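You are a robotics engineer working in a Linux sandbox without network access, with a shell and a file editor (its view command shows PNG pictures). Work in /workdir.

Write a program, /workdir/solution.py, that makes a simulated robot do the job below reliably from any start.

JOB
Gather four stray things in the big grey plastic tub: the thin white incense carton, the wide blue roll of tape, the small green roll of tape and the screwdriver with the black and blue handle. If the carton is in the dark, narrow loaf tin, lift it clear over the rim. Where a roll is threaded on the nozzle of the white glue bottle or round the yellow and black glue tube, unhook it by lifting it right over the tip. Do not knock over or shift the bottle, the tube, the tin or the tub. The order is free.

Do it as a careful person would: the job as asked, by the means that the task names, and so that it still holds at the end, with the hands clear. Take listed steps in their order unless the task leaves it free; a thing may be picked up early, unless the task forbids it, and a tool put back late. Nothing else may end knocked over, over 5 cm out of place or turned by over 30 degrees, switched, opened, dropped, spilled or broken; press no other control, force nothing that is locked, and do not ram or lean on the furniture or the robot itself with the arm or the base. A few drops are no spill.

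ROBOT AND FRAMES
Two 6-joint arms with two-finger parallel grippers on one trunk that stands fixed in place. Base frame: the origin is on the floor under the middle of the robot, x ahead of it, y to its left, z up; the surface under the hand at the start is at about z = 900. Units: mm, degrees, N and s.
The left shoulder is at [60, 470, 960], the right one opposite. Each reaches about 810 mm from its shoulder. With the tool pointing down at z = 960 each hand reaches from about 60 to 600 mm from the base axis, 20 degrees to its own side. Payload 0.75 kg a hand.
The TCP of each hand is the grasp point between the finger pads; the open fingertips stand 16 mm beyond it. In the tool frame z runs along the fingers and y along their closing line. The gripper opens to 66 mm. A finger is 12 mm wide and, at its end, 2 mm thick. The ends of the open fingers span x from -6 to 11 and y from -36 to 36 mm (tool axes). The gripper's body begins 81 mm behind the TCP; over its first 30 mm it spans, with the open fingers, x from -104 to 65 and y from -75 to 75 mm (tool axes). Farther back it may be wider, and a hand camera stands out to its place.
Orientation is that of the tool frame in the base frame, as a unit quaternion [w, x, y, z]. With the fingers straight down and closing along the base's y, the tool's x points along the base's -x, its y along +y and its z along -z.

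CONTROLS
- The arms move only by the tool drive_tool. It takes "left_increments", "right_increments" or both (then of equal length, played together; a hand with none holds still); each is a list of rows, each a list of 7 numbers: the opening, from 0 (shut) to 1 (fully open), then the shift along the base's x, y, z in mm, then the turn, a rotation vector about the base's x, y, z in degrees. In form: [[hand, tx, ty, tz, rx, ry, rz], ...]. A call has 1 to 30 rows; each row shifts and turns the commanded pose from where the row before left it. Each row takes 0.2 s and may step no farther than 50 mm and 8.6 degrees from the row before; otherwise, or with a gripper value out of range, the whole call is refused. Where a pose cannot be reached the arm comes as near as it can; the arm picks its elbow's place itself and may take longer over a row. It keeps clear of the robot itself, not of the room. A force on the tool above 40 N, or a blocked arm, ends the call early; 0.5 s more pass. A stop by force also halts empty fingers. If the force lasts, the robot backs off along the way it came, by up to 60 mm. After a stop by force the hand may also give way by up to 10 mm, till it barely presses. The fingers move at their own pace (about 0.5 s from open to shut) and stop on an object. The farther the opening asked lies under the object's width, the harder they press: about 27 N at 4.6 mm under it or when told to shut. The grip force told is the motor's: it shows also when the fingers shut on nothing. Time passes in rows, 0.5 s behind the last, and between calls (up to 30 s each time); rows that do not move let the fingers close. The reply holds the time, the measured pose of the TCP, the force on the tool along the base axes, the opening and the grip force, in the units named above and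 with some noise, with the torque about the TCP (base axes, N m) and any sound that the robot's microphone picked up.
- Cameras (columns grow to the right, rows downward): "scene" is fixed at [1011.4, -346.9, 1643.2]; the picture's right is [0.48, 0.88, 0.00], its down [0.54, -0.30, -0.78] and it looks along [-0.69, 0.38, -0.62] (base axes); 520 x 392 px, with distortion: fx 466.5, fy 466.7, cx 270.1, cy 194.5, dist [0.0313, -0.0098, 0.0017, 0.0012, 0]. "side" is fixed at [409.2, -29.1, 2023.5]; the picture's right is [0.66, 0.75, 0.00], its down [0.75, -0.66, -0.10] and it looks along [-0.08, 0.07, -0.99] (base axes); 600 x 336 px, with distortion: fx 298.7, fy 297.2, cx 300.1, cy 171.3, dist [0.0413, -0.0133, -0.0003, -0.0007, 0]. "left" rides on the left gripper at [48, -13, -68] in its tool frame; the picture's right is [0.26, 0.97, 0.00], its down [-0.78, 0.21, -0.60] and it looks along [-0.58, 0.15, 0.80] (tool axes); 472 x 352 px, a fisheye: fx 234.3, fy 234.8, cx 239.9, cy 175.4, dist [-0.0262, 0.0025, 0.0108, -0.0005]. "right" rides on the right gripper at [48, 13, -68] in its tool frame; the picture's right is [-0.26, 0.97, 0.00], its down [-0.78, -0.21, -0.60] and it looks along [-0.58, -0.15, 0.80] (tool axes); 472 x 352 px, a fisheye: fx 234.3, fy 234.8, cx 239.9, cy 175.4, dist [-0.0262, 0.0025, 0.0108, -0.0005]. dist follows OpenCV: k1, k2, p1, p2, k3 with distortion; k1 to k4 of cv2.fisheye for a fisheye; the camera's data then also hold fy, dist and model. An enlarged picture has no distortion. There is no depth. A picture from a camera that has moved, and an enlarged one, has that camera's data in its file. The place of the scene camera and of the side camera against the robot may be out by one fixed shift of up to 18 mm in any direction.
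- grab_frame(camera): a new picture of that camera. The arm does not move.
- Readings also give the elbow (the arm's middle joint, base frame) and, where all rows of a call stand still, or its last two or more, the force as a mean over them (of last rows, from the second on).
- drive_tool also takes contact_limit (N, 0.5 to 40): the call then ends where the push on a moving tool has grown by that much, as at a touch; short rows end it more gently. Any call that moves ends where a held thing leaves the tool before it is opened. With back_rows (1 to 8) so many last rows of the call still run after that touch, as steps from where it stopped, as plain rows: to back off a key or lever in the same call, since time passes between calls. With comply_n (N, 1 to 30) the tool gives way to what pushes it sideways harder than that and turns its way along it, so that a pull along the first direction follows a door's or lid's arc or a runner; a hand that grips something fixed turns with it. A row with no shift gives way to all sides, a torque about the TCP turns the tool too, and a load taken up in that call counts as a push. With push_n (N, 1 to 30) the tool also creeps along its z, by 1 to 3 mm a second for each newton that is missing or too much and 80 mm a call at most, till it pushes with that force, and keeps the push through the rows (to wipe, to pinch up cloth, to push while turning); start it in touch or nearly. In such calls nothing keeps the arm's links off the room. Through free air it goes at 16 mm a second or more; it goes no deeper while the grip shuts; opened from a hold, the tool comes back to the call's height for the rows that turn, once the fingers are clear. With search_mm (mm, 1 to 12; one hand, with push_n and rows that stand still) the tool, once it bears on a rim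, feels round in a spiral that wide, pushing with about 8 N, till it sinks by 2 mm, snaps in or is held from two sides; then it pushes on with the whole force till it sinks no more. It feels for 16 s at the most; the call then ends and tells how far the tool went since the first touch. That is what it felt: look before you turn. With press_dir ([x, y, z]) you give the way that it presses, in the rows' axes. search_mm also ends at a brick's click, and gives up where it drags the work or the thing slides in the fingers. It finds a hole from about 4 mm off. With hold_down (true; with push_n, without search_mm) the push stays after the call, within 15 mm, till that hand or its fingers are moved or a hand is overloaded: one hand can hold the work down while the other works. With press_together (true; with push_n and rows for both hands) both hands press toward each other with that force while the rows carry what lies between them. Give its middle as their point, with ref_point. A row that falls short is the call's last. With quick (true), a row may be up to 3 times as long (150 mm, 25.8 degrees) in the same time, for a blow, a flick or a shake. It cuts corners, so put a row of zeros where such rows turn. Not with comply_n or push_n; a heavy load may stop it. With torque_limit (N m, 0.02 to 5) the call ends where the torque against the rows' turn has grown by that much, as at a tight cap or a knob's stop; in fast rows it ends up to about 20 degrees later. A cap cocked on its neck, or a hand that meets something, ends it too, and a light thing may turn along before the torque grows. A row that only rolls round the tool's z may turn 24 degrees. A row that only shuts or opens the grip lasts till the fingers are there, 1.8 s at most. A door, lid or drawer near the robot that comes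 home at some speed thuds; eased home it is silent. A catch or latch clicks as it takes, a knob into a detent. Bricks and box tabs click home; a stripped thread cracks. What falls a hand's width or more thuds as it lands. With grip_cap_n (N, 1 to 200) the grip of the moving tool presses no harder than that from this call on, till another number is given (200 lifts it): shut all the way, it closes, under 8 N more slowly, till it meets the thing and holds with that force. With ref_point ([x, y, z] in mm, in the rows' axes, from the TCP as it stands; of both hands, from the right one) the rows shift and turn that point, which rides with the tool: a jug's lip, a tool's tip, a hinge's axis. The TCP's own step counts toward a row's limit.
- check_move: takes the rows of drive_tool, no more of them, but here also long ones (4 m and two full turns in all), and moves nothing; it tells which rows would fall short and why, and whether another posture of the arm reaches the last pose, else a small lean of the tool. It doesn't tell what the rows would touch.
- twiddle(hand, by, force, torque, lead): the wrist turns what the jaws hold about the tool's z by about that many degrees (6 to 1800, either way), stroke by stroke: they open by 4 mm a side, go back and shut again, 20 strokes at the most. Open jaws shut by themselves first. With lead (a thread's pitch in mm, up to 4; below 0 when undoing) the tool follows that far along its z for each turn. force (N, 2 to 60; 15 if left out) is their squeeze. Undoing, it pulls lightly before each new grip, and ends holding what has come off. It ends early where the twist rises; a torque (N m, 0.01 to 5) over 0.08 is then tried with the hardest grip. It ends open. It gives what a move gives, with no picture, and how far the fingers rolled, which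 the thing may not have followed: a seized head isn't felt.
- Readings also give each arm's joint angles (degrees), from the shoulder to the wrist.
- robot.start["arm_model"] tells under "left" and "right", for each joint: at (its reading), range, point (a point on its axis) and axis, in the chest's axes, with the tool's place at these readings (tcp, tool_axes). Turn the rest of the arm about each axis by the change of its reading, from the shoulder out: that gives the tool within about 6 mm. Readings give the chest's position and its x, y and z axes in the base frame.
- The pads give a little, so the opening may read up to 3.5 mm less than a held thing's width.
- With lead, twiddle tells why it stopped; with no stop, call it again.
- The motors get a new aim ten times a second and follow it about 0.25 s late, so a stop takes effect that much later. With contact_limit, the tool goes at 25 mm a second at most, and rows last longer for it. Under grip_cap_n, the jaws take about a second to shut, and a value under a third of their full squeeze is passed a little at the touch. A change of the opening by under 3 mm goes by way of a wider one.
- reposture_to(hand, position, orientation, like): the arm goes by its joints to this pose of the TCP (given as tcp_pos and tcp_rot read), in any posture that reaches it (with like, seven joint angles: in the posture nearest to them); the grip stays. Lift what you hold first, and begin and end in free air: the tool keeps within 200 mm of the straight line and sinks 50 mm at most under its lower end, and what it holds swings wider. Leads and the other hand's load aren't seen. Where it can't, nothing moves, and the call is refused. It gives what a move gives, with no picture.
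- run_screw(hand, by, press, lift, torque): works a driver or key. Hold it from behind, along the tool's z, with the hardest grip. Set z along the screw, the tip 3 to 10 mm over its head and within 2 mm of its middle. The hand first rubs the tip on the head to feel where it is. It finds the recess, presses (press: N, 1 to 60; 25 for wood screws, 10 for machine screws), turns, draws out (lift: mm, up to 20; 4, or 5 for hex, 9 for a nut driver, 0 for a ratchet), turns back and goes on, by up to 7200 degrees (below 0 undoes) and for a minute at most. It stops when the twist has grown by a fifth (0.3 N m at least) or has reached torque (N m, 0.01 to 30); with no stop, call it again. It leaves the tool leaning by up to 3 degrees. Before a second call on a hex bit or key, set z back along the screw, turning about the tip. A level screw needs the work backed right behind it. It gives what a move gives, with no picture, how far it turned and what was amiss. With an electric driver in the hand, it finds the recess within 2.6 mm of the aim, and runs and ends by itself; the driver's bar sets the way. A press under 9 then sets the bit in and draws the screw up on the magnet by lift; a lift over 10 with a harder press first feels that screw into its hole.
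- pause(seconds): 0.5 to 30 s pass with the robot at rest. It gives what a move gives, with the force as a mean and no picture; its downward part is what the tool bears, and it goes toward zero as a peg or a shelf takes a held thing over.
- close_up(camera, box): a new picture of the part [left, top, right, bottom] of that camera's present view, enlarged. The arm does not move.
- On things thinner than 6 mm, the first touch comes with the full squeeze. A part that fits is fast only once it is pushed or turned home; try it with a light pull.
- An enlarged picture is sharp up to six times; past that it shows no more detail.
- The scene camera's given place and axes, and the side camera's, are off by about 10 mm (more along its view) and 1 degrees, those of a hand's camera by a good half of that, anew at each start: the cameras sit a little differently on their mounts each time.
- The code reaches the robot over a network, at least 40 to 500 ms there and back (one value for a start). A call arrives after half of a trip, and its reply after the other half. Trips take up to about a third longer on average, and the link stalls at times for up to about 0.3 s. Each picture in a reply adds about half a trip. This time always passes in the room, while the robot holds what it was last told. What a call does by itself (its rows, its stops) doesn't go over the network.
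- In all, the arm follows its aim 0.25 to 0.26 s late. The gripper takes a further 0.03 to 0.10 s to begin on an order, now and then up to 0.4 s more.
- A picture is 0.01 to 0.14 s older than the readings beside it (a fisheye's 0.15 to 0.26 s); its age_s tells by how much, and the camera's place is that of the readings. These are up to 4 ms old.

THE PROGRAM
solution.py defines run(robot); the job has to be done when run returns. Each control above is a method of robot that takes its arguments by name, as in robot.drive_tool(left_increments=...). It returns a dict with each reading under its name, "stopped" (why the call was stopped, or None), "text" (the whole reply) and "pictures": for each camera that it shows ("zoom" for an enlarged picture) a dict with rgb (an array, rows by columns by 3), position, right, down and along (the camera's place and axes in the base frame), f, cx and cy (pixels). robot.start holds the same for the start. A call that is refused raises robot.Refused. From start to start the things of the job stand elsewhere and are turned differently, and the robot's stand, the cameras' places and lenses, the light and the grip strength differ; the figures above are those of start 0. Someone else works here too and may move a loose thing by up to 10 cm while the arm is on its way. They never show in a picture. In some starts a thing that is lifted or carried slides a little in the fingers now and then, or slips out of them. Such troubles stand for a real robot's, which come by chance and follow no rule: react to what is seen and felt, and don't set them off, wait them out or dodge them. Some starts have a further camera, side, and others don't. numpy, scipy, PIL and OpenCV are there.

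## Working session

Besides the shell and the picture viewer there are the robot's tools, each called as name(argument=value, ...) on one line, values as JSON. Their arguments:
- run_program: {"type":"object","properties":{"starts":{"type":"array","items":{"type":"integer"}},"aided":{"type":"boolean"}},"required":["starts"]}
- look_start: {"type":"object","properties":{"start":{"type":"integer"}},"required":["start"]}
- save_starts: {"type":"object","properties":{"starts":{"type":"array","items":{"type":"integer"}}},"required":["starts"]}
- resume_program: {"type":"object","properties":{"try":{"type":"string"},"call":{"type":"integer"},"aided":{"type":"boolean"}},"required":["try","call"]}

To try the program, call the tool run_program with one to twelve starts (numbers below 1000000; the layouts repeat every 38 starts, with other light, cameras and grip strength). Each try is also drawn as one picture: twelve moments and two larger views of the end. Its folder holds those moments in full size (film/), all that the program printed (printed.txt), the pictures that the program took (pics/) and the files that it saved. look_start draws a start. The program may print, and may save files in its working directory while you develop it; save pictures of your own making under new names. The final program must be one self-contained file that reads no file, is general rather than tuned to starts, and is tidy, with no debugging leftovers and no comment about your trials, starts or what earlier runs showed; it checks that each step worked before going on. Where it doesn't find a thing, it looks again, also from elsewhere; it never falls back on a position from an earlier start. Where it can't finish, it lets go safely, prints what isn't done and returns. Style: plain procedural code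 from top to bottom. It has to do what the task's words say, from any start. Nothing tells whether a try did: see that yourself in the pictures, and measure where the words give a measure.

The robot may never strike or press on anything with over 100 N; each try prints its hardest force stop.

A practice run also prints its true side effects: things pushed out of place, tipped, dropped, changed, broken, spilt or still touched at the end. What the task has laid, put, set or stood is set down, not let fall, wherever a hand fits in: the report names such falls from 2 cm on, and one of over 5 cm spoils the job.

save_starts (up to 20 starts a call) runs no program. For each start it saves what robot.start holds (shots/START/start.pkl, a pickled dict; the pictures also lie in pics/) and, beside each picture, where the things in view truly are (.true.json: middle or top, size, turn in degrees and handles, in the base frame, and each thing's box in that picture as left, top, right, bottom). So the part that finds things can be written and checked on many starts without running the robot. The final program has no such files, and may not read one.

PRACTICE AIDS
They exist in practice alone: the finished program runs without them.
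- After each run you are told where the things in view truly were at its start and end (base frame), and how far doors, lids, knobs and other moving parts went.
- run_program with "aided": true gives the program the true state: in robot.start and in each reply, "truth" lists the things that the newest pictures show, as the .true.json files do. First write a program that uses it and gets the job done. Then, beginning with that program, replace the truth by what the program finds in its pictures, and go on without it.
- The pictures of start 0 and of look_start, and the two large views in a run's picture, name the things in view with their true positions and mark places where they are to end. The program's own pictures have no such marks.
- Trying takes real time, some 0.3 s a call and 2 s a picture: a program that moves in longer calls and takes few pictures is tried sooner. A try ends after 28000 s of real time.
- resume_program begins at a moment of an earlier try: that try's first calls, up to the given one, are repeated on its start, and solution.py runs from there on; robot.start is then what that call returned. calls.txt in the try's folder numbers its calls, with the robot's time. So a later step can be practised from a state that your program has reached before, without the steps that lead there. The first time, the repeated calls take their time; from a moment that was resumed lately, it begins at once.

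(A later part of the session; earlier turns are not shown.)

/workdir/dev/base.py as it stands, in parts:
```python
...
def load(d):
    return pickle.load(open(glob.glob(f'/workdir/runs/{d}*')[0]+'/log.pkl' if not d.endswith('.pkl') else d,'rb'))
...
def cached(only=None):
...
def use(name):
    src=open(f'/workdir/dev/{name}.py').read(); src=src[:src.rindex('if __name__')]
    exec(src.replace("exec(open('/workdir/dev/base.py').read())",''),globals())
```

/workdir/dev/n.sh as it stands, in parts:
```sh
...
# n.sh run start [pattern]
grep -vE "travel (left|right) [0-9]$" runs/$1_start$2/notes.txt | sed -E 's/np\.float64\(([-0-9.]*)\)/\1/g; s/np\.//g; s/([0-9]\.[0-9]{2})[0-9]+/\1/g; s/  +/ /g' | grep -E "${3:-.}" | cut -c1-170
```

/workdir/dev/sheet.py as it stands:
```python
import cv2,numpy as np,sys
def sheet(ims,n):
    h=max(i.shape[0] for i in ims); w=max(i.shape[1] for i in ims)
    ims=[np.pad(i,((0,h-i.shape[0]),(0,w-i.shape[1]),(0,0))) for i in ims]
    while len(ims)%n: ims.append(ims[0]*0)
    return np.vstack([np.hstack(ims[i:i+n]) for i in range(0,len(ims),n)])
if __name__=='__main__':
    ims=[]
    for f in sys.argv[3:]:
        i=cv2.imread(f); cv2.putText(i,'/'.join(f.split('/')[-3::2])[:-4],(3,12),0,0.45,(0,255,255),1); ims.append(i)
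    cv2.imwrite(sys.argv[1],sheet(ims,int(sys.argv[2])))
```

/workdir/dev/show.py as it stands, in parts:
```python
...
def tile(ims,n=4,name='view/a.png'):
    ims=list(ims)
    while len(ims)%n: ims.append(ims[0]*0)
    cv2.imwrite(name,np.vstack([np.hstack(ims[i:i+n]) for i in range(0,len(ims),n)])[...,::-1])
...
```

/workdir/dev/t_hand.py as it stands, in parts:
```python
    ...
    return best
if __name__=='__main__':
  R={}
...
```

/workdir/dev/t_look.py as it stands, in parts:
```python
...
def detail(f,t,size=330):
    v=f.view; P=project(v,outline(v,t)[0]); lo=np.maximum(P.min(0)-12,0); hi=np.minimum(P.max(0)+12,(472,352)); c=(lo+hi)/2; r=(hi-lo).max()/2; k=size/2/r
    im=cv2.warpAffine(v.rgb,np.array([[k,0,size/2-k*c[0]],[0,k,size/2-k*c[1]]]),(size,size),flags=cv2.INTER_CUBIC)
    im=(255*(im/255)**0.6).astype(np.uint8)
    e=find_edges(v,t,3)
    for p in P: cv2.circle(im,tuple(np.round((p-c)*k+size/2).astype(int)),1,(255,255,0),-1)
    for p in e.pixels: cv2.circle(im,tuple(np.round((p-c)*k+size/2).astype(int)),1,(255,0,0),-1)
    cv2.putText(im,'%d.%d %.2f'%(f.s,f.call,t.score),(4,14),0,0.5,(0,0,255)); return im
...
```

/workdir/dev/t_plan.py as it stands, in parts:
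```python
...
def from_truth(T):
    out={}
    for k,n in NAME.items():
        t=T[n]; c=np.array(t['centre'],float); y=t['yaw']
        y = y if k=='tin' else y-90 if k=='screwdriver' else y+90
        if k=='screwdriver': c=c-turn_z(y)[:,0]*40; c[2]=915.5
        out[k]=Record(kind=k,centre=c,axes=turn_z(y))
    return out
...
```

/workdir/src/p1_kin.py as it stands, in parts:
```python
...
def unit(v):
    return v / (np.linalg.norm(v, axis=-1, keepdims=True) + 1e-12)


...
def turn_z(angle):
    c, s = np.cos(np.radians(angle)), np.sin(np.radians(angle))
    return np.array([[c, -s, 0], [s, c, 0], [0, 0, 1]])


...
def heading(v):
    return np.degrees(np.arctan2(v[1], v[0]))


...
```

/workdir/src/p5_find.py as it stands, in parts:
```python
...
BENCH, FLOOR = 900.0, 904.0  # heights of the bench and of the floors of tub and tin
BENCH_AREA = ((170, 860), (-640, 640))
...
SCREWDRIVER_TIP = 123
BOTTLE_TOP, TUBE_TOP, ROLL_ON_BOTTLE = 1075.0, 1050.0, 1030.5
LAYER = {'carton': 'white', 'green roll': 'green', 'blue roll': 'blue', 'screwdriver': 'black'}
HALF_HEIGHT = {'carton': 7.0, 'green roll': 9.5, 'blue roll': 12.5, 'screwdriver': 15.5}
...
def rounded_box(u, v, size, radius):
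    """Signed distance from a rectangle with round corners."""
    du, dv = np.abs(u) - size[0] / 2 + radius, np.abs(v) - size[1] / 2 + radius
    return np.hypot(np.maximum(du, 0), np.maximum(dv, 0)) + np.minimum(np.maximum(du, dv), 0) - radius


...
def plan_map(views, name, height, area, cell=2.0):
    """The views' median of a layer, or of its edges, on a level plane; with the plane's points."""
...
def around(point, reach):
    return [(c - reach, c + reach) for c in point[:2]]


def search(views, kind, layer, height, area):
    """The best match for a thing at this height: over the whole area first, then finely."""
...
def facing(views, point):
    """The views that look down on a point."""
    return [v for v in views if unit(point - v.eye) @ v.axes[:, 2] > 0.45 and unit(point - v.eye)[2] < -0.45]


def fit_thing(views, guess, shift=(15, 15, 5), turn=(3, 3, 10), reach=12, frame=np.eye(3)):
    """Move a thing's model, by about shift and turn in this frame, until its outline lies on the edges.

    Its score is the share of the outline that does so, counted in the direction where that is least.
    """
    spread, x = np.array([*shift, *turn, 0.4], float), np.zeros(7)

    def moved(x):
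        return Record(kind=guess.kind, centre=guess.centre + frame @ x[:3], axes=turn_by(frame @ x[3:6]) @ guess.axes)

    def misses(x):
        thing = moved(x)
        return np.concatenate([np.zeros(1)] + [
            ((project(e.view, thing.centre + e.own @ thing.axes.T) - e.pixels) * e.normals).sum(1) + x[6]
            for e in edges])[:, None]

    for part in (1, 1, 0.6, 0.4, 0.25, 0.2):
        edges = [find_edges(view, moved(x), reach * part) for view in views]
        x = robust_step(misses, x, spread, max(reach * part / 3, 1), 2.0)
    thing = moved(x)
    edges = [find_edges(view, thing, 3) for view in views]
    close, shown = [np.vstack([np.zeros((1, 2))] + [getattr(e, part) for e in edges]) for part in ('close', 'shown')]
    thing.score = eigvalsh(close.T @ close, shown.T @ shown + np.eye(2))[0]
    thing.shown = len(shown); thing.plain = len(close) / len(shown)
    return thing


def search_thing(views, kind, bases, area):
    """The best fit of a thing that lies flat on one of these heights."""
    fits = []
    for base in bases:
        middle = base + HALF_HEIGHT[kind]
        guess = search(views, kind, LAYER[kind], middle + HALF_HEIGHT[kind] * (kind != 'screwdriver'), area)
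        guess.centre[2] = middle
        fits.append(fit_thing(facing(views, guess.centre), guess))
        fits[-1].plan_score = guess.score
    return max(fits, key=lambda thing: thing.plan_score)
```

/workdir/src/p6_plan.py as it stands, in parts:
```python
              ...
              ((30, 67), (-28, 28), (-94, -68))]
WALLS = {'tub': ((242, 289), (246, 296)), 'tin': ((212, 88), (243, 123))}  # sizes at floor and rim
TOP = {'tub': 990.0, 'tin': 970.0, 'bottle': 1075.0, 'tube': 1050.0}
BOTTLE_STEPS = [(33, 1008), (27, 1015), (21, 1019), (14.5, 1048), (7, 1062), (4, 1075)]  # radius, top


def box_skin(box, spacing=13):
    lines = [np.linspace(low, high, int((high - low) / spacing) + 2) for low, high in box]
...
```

View /workdir/view/b.png

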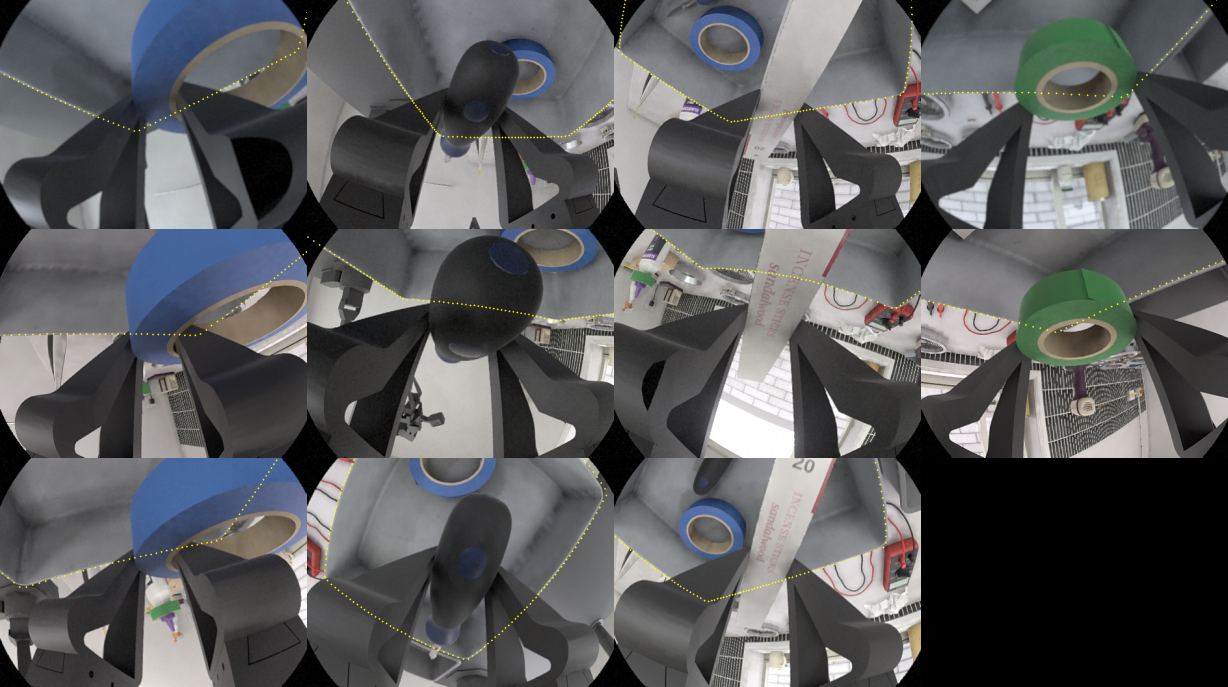

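```bash
cd /workdir && python - <<'E'
p='src/p5_find.py'; s=open(p).read()
s=s[:s.index("def search_thing")]
s=s.replace("    thing.shown = len(shown); thing.plain = len(close) / len(shown)\n","")
s=s.replace("BOTTLE_TOP, TUBE_TOP, ROLL_ON_BOTTLE = 1075.0, 1050.0, 1030.5\n","""WALLS = {'tub': ((242, 289), (246, 296)), 'tin': ((212, 88), (243, 123))}  # sizes at floor and rim
BOTTLE_SEAT = 1021.0  # height on which a roll rests on the bottle
# The layer and the height by which each of the things that stay is found, and the least score.
LANDMARKS = {'tub': ('edges', 990, 0.3), 'tin': ('edges', 970, 0.3),
             'bottle': ('purple', 1046, 0.08), 'tube': ('yellow', 1042, 0.2)}
""")
s+='''def bases_for(rig, kind, point):
    """The heights on which a thing can lie flat at this point."""
    boxed = any(rounded_box(*((point - box.centre) @ box.axes)[:2], WALLS[box.kind][1], 14) < 0
                for box in boxes_of(rig))
    return [FLOOR if boxed else BENCH] + [BOTTLE_SEAT] * (kind == 'green roll')


def boxes_of(rig):
    return [rig.things[kind] for kind in WALLS if kind in rig.things]


def laid_flat(rig, thing):
    """A fitted thing put level on the surface under it, unless it is clearly tilted or off it."""
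    middle = min(np.add(bases_for(rig, thing.kind, thing.centre), HALF_HEIGHT[thing.kind]),
                 key=lambda z: abs(z - thing.centre[2]))
    if abs(middle - thing.centre[2]) > 7 or thing.axes[2, 2] < np.cos(np.radians(8)):
        return thing
    return Record(kind=thing.kind, centre=np.append(thing.centre[:2], middle),
                  axes=turn_z(heading(thing.axes[:, 0])), score=thing.score)


def guesses_for(rig, views, kind):
    """Where a thing may be, the likeliest first."""
    last = [rig.things[kind]] if kind in rig.things else []
    yield from last
    areas = [BENCH_AREA] + [around(thing.centre, 210) for thing in last + boxes_of(rig)]
    for base, area in product([BOTTLE_SEAT] * (kind == 'green roll') + [FLOOR, 930, 970], areas):
        middle = base + HALF_HEIGHT[kind]
        guess = search(views, kind, LAYER[kind], middle + HALF_HEIGHT[kind] * (kind != 'screwdriver'), area)
        guess.centre[2] = middle
        yield guess


def locate(rig, views, kind):
    """The best fit of a loose thing to the views, or None if nothing fits well enough."""
    fits = []
    for guess in guesses_for(rig, views, kind):
        fits.append(fit_thing(facing(views, guess.centre), guess, (15, 15, 10), (8, 8, 10)))
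        if fits[-1].score > 0.6:
            break
    best = max(fits, key=lambda fit: fit.score)
    return best if best.score > 0.35 else None
'''
open(p,'w').write(s)
p='src/p6_plan.py'; s=open(p).read()
s=s.replace("WALLS = {'tub': ((242, 289), (246, 296)), 'tin': ((212, 88), (243, 123))}  # sizes at floor and rim\n","")
open(p,'w').write(s)
E
cat > dev/t_find.py <<'E'
exec(open('/workdir/dev/base.py').read()); use('t_plan')
if __name__=='__main__':
  for n,rig in cached([int(a) for a in sys.argv[1:]] or None):
    t0=time.time(); V=rig.views; out=[]; T=from_truth(rig.truth)
    e=lambda t:np.linalg.norm((t.centre-T[t.kind].centre)[:2])
    for kind,(layer,z,_) in LANDMARKS.items():
        t=rig.things[kind]=search(V,kind,layer,z,BENCH_AREA); out.append('%s %.2f e%.0f'%(kind[:3],t.score,e(t)))
    for v in V: v.boxes=boxes_of(rig)
    for kind in LAYER:
        F=[fit_thing(facing(V,g.centre),g,(15,15,10),(8,8,10)) for g in guesses_for(rig,V,kind)]
        r=[f for f in F if e(f)<20]; w=[f.score for f in F if e(f)>=20]
        out.append('%s #%d %.2f z%.0f t%.0f w%.2f'%(kind[:3],F.index(r[0]) if 0 else [e(f)<20 for f in F].index(True),r[0].score,r[0].centre[2]-T[kind].centre[2],np.degrees(np.arccos(min(1,r[0].axes[2,2]))),max(w+[0])))
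    print(n,'%.0fs'%(time.time()-t0),' | '.join(out),flush=True)
E
export OMP_NUM_THREADS=1 OPENBLAS_NUM_THREADS=1; (python dev/t_find.py 0 1 2 3 4 5 6 7 9 10 11 > /tmp/a.txt & python dev/t_find.py 12 13 16 17 18 22 25 28 34 37 > /tmp/b.txt; wait); cat /tmp/a.txt /tmp/b.txt
```

```text
Traceback (most recent call last):
  File "/workdir/dev/t_find.py", line 6, in <module>
    for kind,(layer,z,_) in LANDMARKS.items():
                            ^^^^^^^^^^^^^^^
AttributeError: 'tuple' object has no attribute 'items'
Traceback (most recent call last):
  File "/workdir/dev/t_find.py", line 6, in <module>
    for kind,(layer,z,_) in LANDMARKS.items():
                            ^^^^^^^^^^^^^^^
AttributeError: 'tuple' object has no attribute 'items'
```

```bash
cd /workdir && sed -i '/^LANDMARKS = ((/d; /^def laid_flat/,/^$/d' src/p7_job.py && export OMP_NUM_THREADS=1 OPENBLAS_NUM_THREADS=1; (python dev/t_find.py 0 1 2 3 4 5 6 7 9 10 11 > /tmp/a.txt & python dev/t_find.py 12 13 16 17 18 22 25 28 34 37 > /tmp/b.txt; wait); cat /tmp/a.txt /tmp/b.txt; for s in 0 1 2 3 5 6 7 9 12 13 16 25; do grep -h " look " runs/010_start$s/notes.txt | sed -E 's/.*look ([a-z]+).*\[(.*)\].*/\1 \2/' | awk '{printf "%s%.0f ", substr($1,1,1), sqrt($2*$2+$3*$3)}'; echo; done
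```

```text
0 37s tub 0.66 e1 | tin 0.47 e1 | bot 0.32 e3 | tub 0.38 e5 | car #0 0.76 z10 t24 w0.11 | gre #0 0.74 z5 t2 w0.31 | blu #0 0.81 z5 t3 w0.03 | scr #0 0.99 z4 t1 w0.61
1 40s tub 0.64 e0 | tin 0.54 e4 | bot 0.34 e2 | tub 0.70 e1 | car #0 0.69 z2 t7 w0.11 | gre #0 0.83 z0 t1 w0.21 | blu #0 0.82 z1 t2 w0.01 | scr #0 0.98 z-3 t4 w0.59
2 39s tub 0.75 e4 | tin 0.55 e2 | bot 0.34 e4 | tub 0.55 e6 | car #0 0.90 z3 t1 w0.23 | gre #0 0.79 z2 t2 w0.00 | blu #0 0.84 z2 t2 w0.00 | scr #0 1.00 z0 t4 w0.28
3 38s tub 0.70 e8 | tin 0.49 e11 | bot 0.29 e4 | tub 0.63 e1 | car #0 0.83 z7 t13 w0.11 | gre #0 0.81 z5 t1 w0.21 | blu #0 0.82 z5 t1 w0.00 | scr #0 0.99 z3 t4 w0.61
4 40s tub 0.80 e3 | tin 0.59 e5 | bot 0.35 e2 | tub 0.49 e6 | car #0 0.80 z2 t9 w0.13 | gre #0 0.88 z1 t1 w0.28 | blu #0 0.84 z2 t2 w0.00 | scr #0 1.00 z-3 t2 w0.61
5 38s tub 0.72 e2 | tin 0.51 e2 | bot 0.34 e5 | tub 0.67 e7 | car #0 0.76 z4 t3 w0.09 | gre #0 0.81 z2 t1 w0.01 | blu #0 0.80 z3 t2 w0.01 | scr #0 0.98 z3 t1 w0.29
6 37s tub 0.82 e12 | tin 0.50 e10 | bot 0.28 e12 | tub 0.70 e10 | car #0 0.80 z4 t6 w0.14 | gre #0 0.85 z3 t0 w0.00 | blu #0 0.83 z4 t2 w0.00 | scr #0 0.99 z2 t1 w0.62
7 36s tub 0.73 e4 | tin 0.67 e6 | bot 0.32 e9 | tub 0.61 e3 | car #0 0.77 z5 t22 w0.20 | gre #0 0.69 z1 t0 w0.00 | blu #0 0.80 z1 t1 w0.00 | scr #0 0.97 z0 t2 w0.67
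9 36s tub 0.72 e2 | tin 0.65 e3 | bot 0.31 e9 | tub 0.67 e4 | car #0 0.68 z4 t26 w0.41 | gre #0 0.80 z-1 t0 w0.35 | blu #0 0.80 z0 t1 w0.03 | scr #0 0.99 z-4 t2 w0.67
10 37s tub 0.68 e2 | tin 0.51 e2 | bot 0.28 e7 | tub 0.65 e6 | car #0 0.77 z5 t1 w0.11 | gre #0 0.82 z5 t1 w0.29 | blu #0 0.82 z5 t0 w0.01 | scr #0 0.99 z3 t4 w0.24
11 36s tub 0.76 e2 | tin 0.63 e3 | bot 0.31 e6 | tub 0.76 e4 | car #0 0.76 z8 t14 w0.21 | gre #0 0.84 z3 t1 w0.30 | blu #0 0.83 z3 t1 w0.01 | scr #0 0.99 z2 t2 w0.72
12 37s tub 0.84 e1 | tin 0.59 e2 | bot 0.31 e8 | tub 0.71 e1 | car #0 0.73 z7 t23 w0.42 | gre #0 0.79 z2 t1 w0.38 | blu #0 0.82 z3 t1 w0.01 | scr #0 0.98 z2 t3 w0.40
13 38s tub 0.77 e6 | tin 0.61 e5 | bot 0.32 e8 | tub 0.54 e7 | car #0 0.85 z3 t6 w0.07 | gre #0 0.87 z1 t0 w0.33 | blu #0 0.82 z2 t1 w0.01 | scr #0 0.99 z-1 t3 w0.68
16 40s tub 0.69 e4 | tin 0.54 e2 | bot 0.31 e1 | tub 0.40 e1 | car #0 0.89 z9 t23 w0.18 | gre #0 0.86 z5 t1 w0.31 | blu #0 0.82 z5 t2 w0.00 | scr #0 1.00 z4 t1 w0.35
17 37s tub 0.62 e11 | tin 0.66 e8 | bot 0.29 e13 | tub 0.68 e9 | car #0 0.73 z6 t1 w0.18 | gre #0 0.86 z6 t1 w0.23 | blu #0 0.81 z6 t3 w0.00 | scr #0 0.99 z4 t1 w0.61
18 38s tub 0.81 e1 | tin 0.64 e3 | bot 0.30 e7 | tub 0.69 e2 | car #0 0.90 z3 t0 w0.45 | gre #0 0.75 z1 t1 w0.03 | blu #0 0.81 z1 t2 w0.00 | scr #0 0.99 z-0 t2 w0.30
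22 37s tub 0.76 e1 | tin 0.54 e2 | bot 0.37 e2 | tub 0.39 e1 | car #0 0.76 z10 t24 w0.10 | gre #0 0.72 z2 t1 w0.27 | blu #0 0.79 z3 t3 w0.01 | scr #0 0.99 z3 t2 w0.32
25 37s tub 0.77 e4 | tin 0.58 e6 | bot 0.29 e5 | tub 0.66 e1 | car #0 0.79 z5 t1 w0.34 | gre #0 0.80 z4 t0 w0.34 | blu #0 0.82 z4 t1 w0.01 | scr #0 0.99 z2 t2 w0.69
28 36s tub 0.87 e5 | tin 0.57 e5 | bot 0.34 e7 | tub 0.71 e4 | car #0 0.84 z4 t3 w0.06 | gre #0 0.84 z1 t1 w0.02 | blu #0 0.80 z2 t2 w0.01 | scr #0 0.99 z1 t3 w0.65
34 36s tub 0.67 e6 | tin 0.53 e7 | bot 0.32 e1 | tub 0.46 e2 | car #0 0.86 z7 t22 w0.10 | gre #0 0.78 z4 t1 w0.34 | blu #0 0.80 z4 t1 w0.01 | scr #0 0.99 z1 t3 w0.27
37 36s tub 0.80 e1 | tin 0.57 e1 | bot 0.31 e7 | tub 0.68 e2 | car #0 0.71 z6 t5 w0.43 | gre #0 0.81 z2 t1 w0.35 | blu #0 0.80 z2 t1 w0.01 | scr #0 0.99 z2 t5 w0.69
b1 b0 b3 s1 s0 s10 c2 c0 c6 g1 g1 g2 
b1 b1 b2 s1 s1 s2 c1 c0 c3 g1 g1 g2 
b1 b1 b5 s1 s1 s1 c0 c0 c2 g0 g0 g0 
b1 b1 b3 s0 s2 s2 c0 c4 g0 g0 g0 
b1 b1 b2 s2 s1 s1 c1 c0 c2 g0 g0 
b1 b0 b7 s1 s0 s1 c0 c1 c3 g0 g0 g1 
b2 b1 b4 s2 s3 s1 c0 c1 c3 g1 g0 g2 
b0 b1 b4 s2 s4 s1 c1 c2 c4 g1 g0 g0 
b1 b1 b3 s2 s2 s3 c1 c1 c0 g1 g1 g3 
b1 b1 b0 s1 s2 s10 c2 c0 c4 g0 g1 g0 
b0 b1 b3 s1 s0 s1 c1 c7 c0 g0 g0 g5 
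b0 b1 b3 s1 s1 s8 c0 c0 c4 g1 g0 g2 
```

```bash
cd /workdir && cat > /tmp/x.py <<'E'
exec(open('/workdir/dev/base.py').read()); use('t_look')
ims=[]
for n,rig in cached([11,37,6]):
    V=rig.views; T=from_truth(rig.truth)
    for kind in WALLS: rig.things[kind]=search(V,kind,*LANDMARKS[kind][:2],BENCH_AREA)
    for v in V: v.boxes=boxes_of(rig)
    for kind in ('screwdriver','carton','green roll'):
        F=[fit_thing(facing(V,g.centre),g,(15,15,6),(1,1,10)) for g in guesses_for(rig,V,kind)]
        print(n,kind,'%.2f'%F[0].score,F[0].centre-T[kind].centre)
        w=max([f for f in F if np.linalg.norm((f.centre-T[kind].centre)[:2])>20],key=lambda f:f.score)
        v=min(facing(V,w.centre),key=lambda v:np.linalg.norm(v.eye-w.centre)/max(1e-3,(unit(w.centre-v.eye)@v.axes[:,2]-0.7))); print('   wrong',w.centre,'%.2f'%w.score,len(facing(V,w.centre)))
        ims.append(detail(Record(view=v,s=n,call=0),w,200))
        if kind=='screwdriver':
            for t in (F[0],w):
                m,_=plan_map(facing(V,t.centre),'blue',t.centre[2],around(t.centre+t.axes[:,0]*53,6)); print('   blue %.2f'%np.nanmean(m))
tile(ims,5,name='view/b.png')
E
python /tmp/x.py && echo ok
```

```text
6 screwdriver 0.99 [9.99 4.53 1.76]
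   wrong [561.31 450.95 917.82] 0.62 16
   blue 0.58
   blue 0.07
6 carton 0.78 [8.19 3.3  3.95]
   wrong [255.4   50.33 935.07] 0.16 19
6 green roll 0.85 [11.03  5.34  2.62]
   wrong [ 318.5 -145.  1030.5] 0.00 12
11 screwdriver 1.00 [2.97 3.72 1.77]
   wrong [654.91 350.45 917.29] 0.72 19
   blue 0.56
   blue 0.08
11 carton 0.80 [-1.08  2.54  7.39]
   wrong [ 823.32 -530.3   974.02] 0.17 9
11 green roll 0.84 [0.35 3.23 2.77]
   wrong [644.35 564.81 921.35] 0.21 13
37 screwdriver 0.99 [2.53 0.63 2.22]
   wrong [654.05 397.38 918.46] 0.69 16
   blue 0.59
   blue 0.09
37 carton 0.72 [-1.08  0.3   6.34]
   wrong [762.44 601.   963.75] 0.21 10
37 green roll 0.82 [-0.54  0.97  1.93]
   wrong [644.8  611.69 922.77] 0.22 12
ok
```

View /workdir/view/b.png

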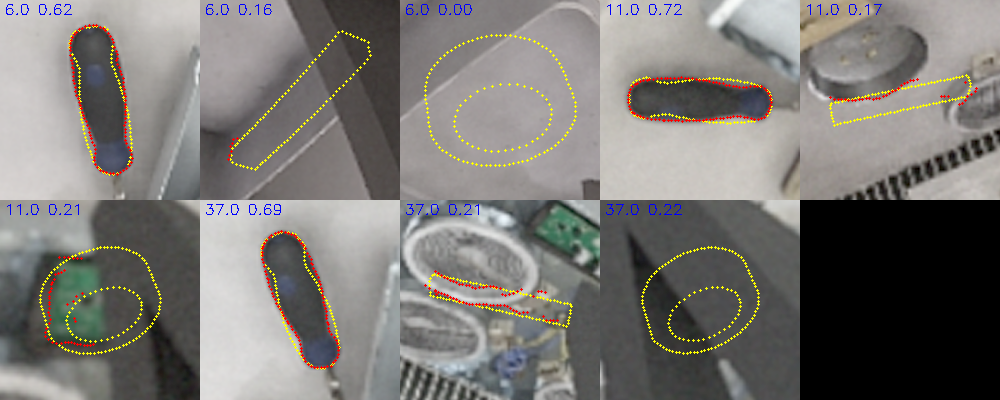

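```bash
cd /workdir && grep -h -A1 "STOPPED" runs/010_*/notes.txt | cut -c1-220; python - <<'E'
import pickle
L=pickle.load(open('runs/010_start5/log.pkl','rb'))
for i,(n,kw,r) in enumerate(L):
    if not isinstance(r,str) and r.get('stopped'):
        print(i,r['text'][:700]); print(len(kw['right_increments']), r['right_gripper_width'], L[i-2][2].get('right_tcp_pos'), L[i-2][2].get('time'))
E
```

```text
 97 191.3 STOPPED stopped in row 4 (left hand): the force on the tool passed its limit at 40 N (the readings are from after the stop); the commanded pose is now the measured one
 98 191.3 look screwdriver [ 7.3 -6.2  0. ] score 0.46 of 59
--
118 242.0 STOPPED stopped in row 4 (left hand): the force on the tool passed its limit at 40 N (the readings are from after the stop); the commanded pose is now the measured one
119 242.0 look carton [-3.8  4.  -0. ] score 0.56 of 45
--
117 249.9 STOPPED stopped in row 4 (left hand): the force on the tool passed its limit at 40 N (the readings are from after the stop); the commanded pose is now the measured one
118 249.9 look carton [-0. -0. -0.] score 0.74 of 46
--
132 251.7 STOPPED stopped in row 16 (right hand): the held thing left the tool; the commanded pose is now the measured one
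132 251.7 FAILED green roll stopped in row 16 (right hand): the held thing left the tool; the commanded pose is now the measured one
131 time: 251.7
left_tcp_pos: [323.7, 471.7, 1199.6]
left_tcp_rot: [0.005, 0.003, 1.0, 0.014]
left_force: [-2.5, 0.4, -5.2]
left_moment: [-0.03, -0.23, -0.02]
left_gripper_width: 65.5
left_grip_force: 0.0
left_joint angles: [0.8, -12.5, 0.0, 76.1, -1.8, 115.9, -0.4]
left_elbow: [53.0, 469.7, 1266.0]
right_tcp_pos: [496.5, -302.8, 1100.6]
right_tcp_rot: [0.047, -0.165, 0.984, 0.045]
right_force: [10.1, 3.7, 8.4]
right_moment: [-0.13, 0.34, 0.03]
right_gripper_width: 0.0
right_grip_force: 18.8
right_joint angles: [19.2, 19.3, 0.0, 56.1, 4.2, 98.4, 0.9]
right_elbow: [207.0, -419.0, 1223.2]
right joints allow a turn about the tool's z of: [170.0, -170.0]
chest position: [-0.0, -0.0, 960.1]
chest axe
21 0.0 [498.0, -304.4, 1044.7] 247.9
```

```bash
cd /workdir && wc -l src/*.py && sed -n '/^def bases_for/,$p' src/p5_find.py && grep -n "lean\|def over_rim\|strain\|hover" src/p6_plan.py | cut -c1-150 && head -12 src/p7_job.py; cat runs/010_start5/printed.txt; ls runs/010_start5
```

```text
   19 src/p0_head.py
   87 src/p1_kin.py
   89 src/p2_move.py
  161 src/p3_cam.py
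   69 src/p4_survey.py
  286 src/p5_find.py
  280 src/p6_plan.py
  147 src/p7_job.py
 1138 total
def bases_for(rig, kind, point):
    """The heights on which a thing can lie flat at this point."""
    boxed = any(rounded_box(*((point - box.centre) @ box.axes)[:2], WALLS[box.kind][1], 14) < 0
                for box in boxes_of(rig))
    return [FLOOR if boxed else BENCH] + [BOTTLE_SEAT] * (kind == 'green roll')


def boxes_of(rig):
    return [rig.things[kind] for kind in WALLS if kind in rig.things]


def laid_flat(rig, thing):
    """A fitted thing put level on the surface under it, unless it is clearly tilted or off it."""
    middle = min(np.add(bases_for(rig, thing.kind, thing.centre), HALF_HEIGHT[thing.kind]),
                 key=lambda z: abs(z - thing.centre[2]))
    if abs(middle - thing.centre[2]) > 7 or thing.axes[2, 2] < np.cos(np.radians(8)):
        return thing
    return Record(kind=thing.kind, centre=np.append(thing.centre[:2], middle),
                  axes=turn_z(heading(thing.axes[:, 0])), score=thing.score)


def guesses_for(rig, views, kind):
    """Where a thing may be, the likeliest first."""
    last = [rig.things[kind]] if kind in rig.things else []
    yield from last
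    areas = [BENCH_AREA] + [around(thing.centre, 210) for thing in last + boxes_of(rig)]
    for base, area in product([BOTTLE_SEAT] * (kind == 'green roll') + [FLOOR, 930, 970], areas):
        middle = base + HALF_HEIGHT[kind]
        guess = search(views, kind, LAYER[kind], middle + HALF_HEIGHT[kind] * (kind != 'screwdriver'), area)
        guess.centre[2] = middle
        yield guess


def locate(rig, views, kind):
    """The best fit of a loose thing to the views, or None if nothing fits well enough."""
    fits = []
    for guess in guesses_for(rig, views, kind):
        fits.append(fit_thing(facing(views, guess.centre), guess, (15, 15, 10), (8, 8, 10)))
        if fits[-1].score > 0.6:
            break
    best = max(fits, key=lambda fit: fit.score)
    return best if best.score > 0.35 else None
178:    for (point, yaw, width, opening), tilt, lean in product(holds(rig, thing), range(-30, 41, 5), (0, -7, 7)):
179:        axes = tool_axes(yaw, tilt) @ turn_by([lean, 0, 0])
187:            if room > 1 and not (snug and lean):
189:                cost = abs(tilt - 5) / 15 + abs(lean) / 3 + abs(spin) / (15 if snug else 120) - (opening - width) / 4
192:                style = (hand, tilt, lean, *aside, thing.kind == 'screwdriver' and load.axes[0, 0] > 0)
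203:def over_rim(hand, load, tcp, axes):
# ---------------------------------------------------------------- the job

ORDER = ('blue roll', 'screwdriver', 'carton', 'green roll')
BASES = {'carton': [FLOOR], 'green roll': [BENCH + 2, 1021], 'blue roll': [BENCH], 'screwdriver': [BENCH]}



def find_everything(rig):
    for kind, layer, height in LANDMARKS:
        rig.things[kind] = search(rig.views, kind, layer, height, BENCH_AREA)
    fits = [search_thing(rig.views, kind, BASES[kind], BENCH_AREA) for kind in ORDER]
    sag = np.median([fit.centre[2] - laid_flat(rig, fit).centre[2] for fit in fits if fit.kind != 'carton'])
real 840 s, sim 261 s, 136 calls
calls.txt
film
film.png
fits.pkl
log.pkl
notes.txt
pics
printed.txt
solution.py
```

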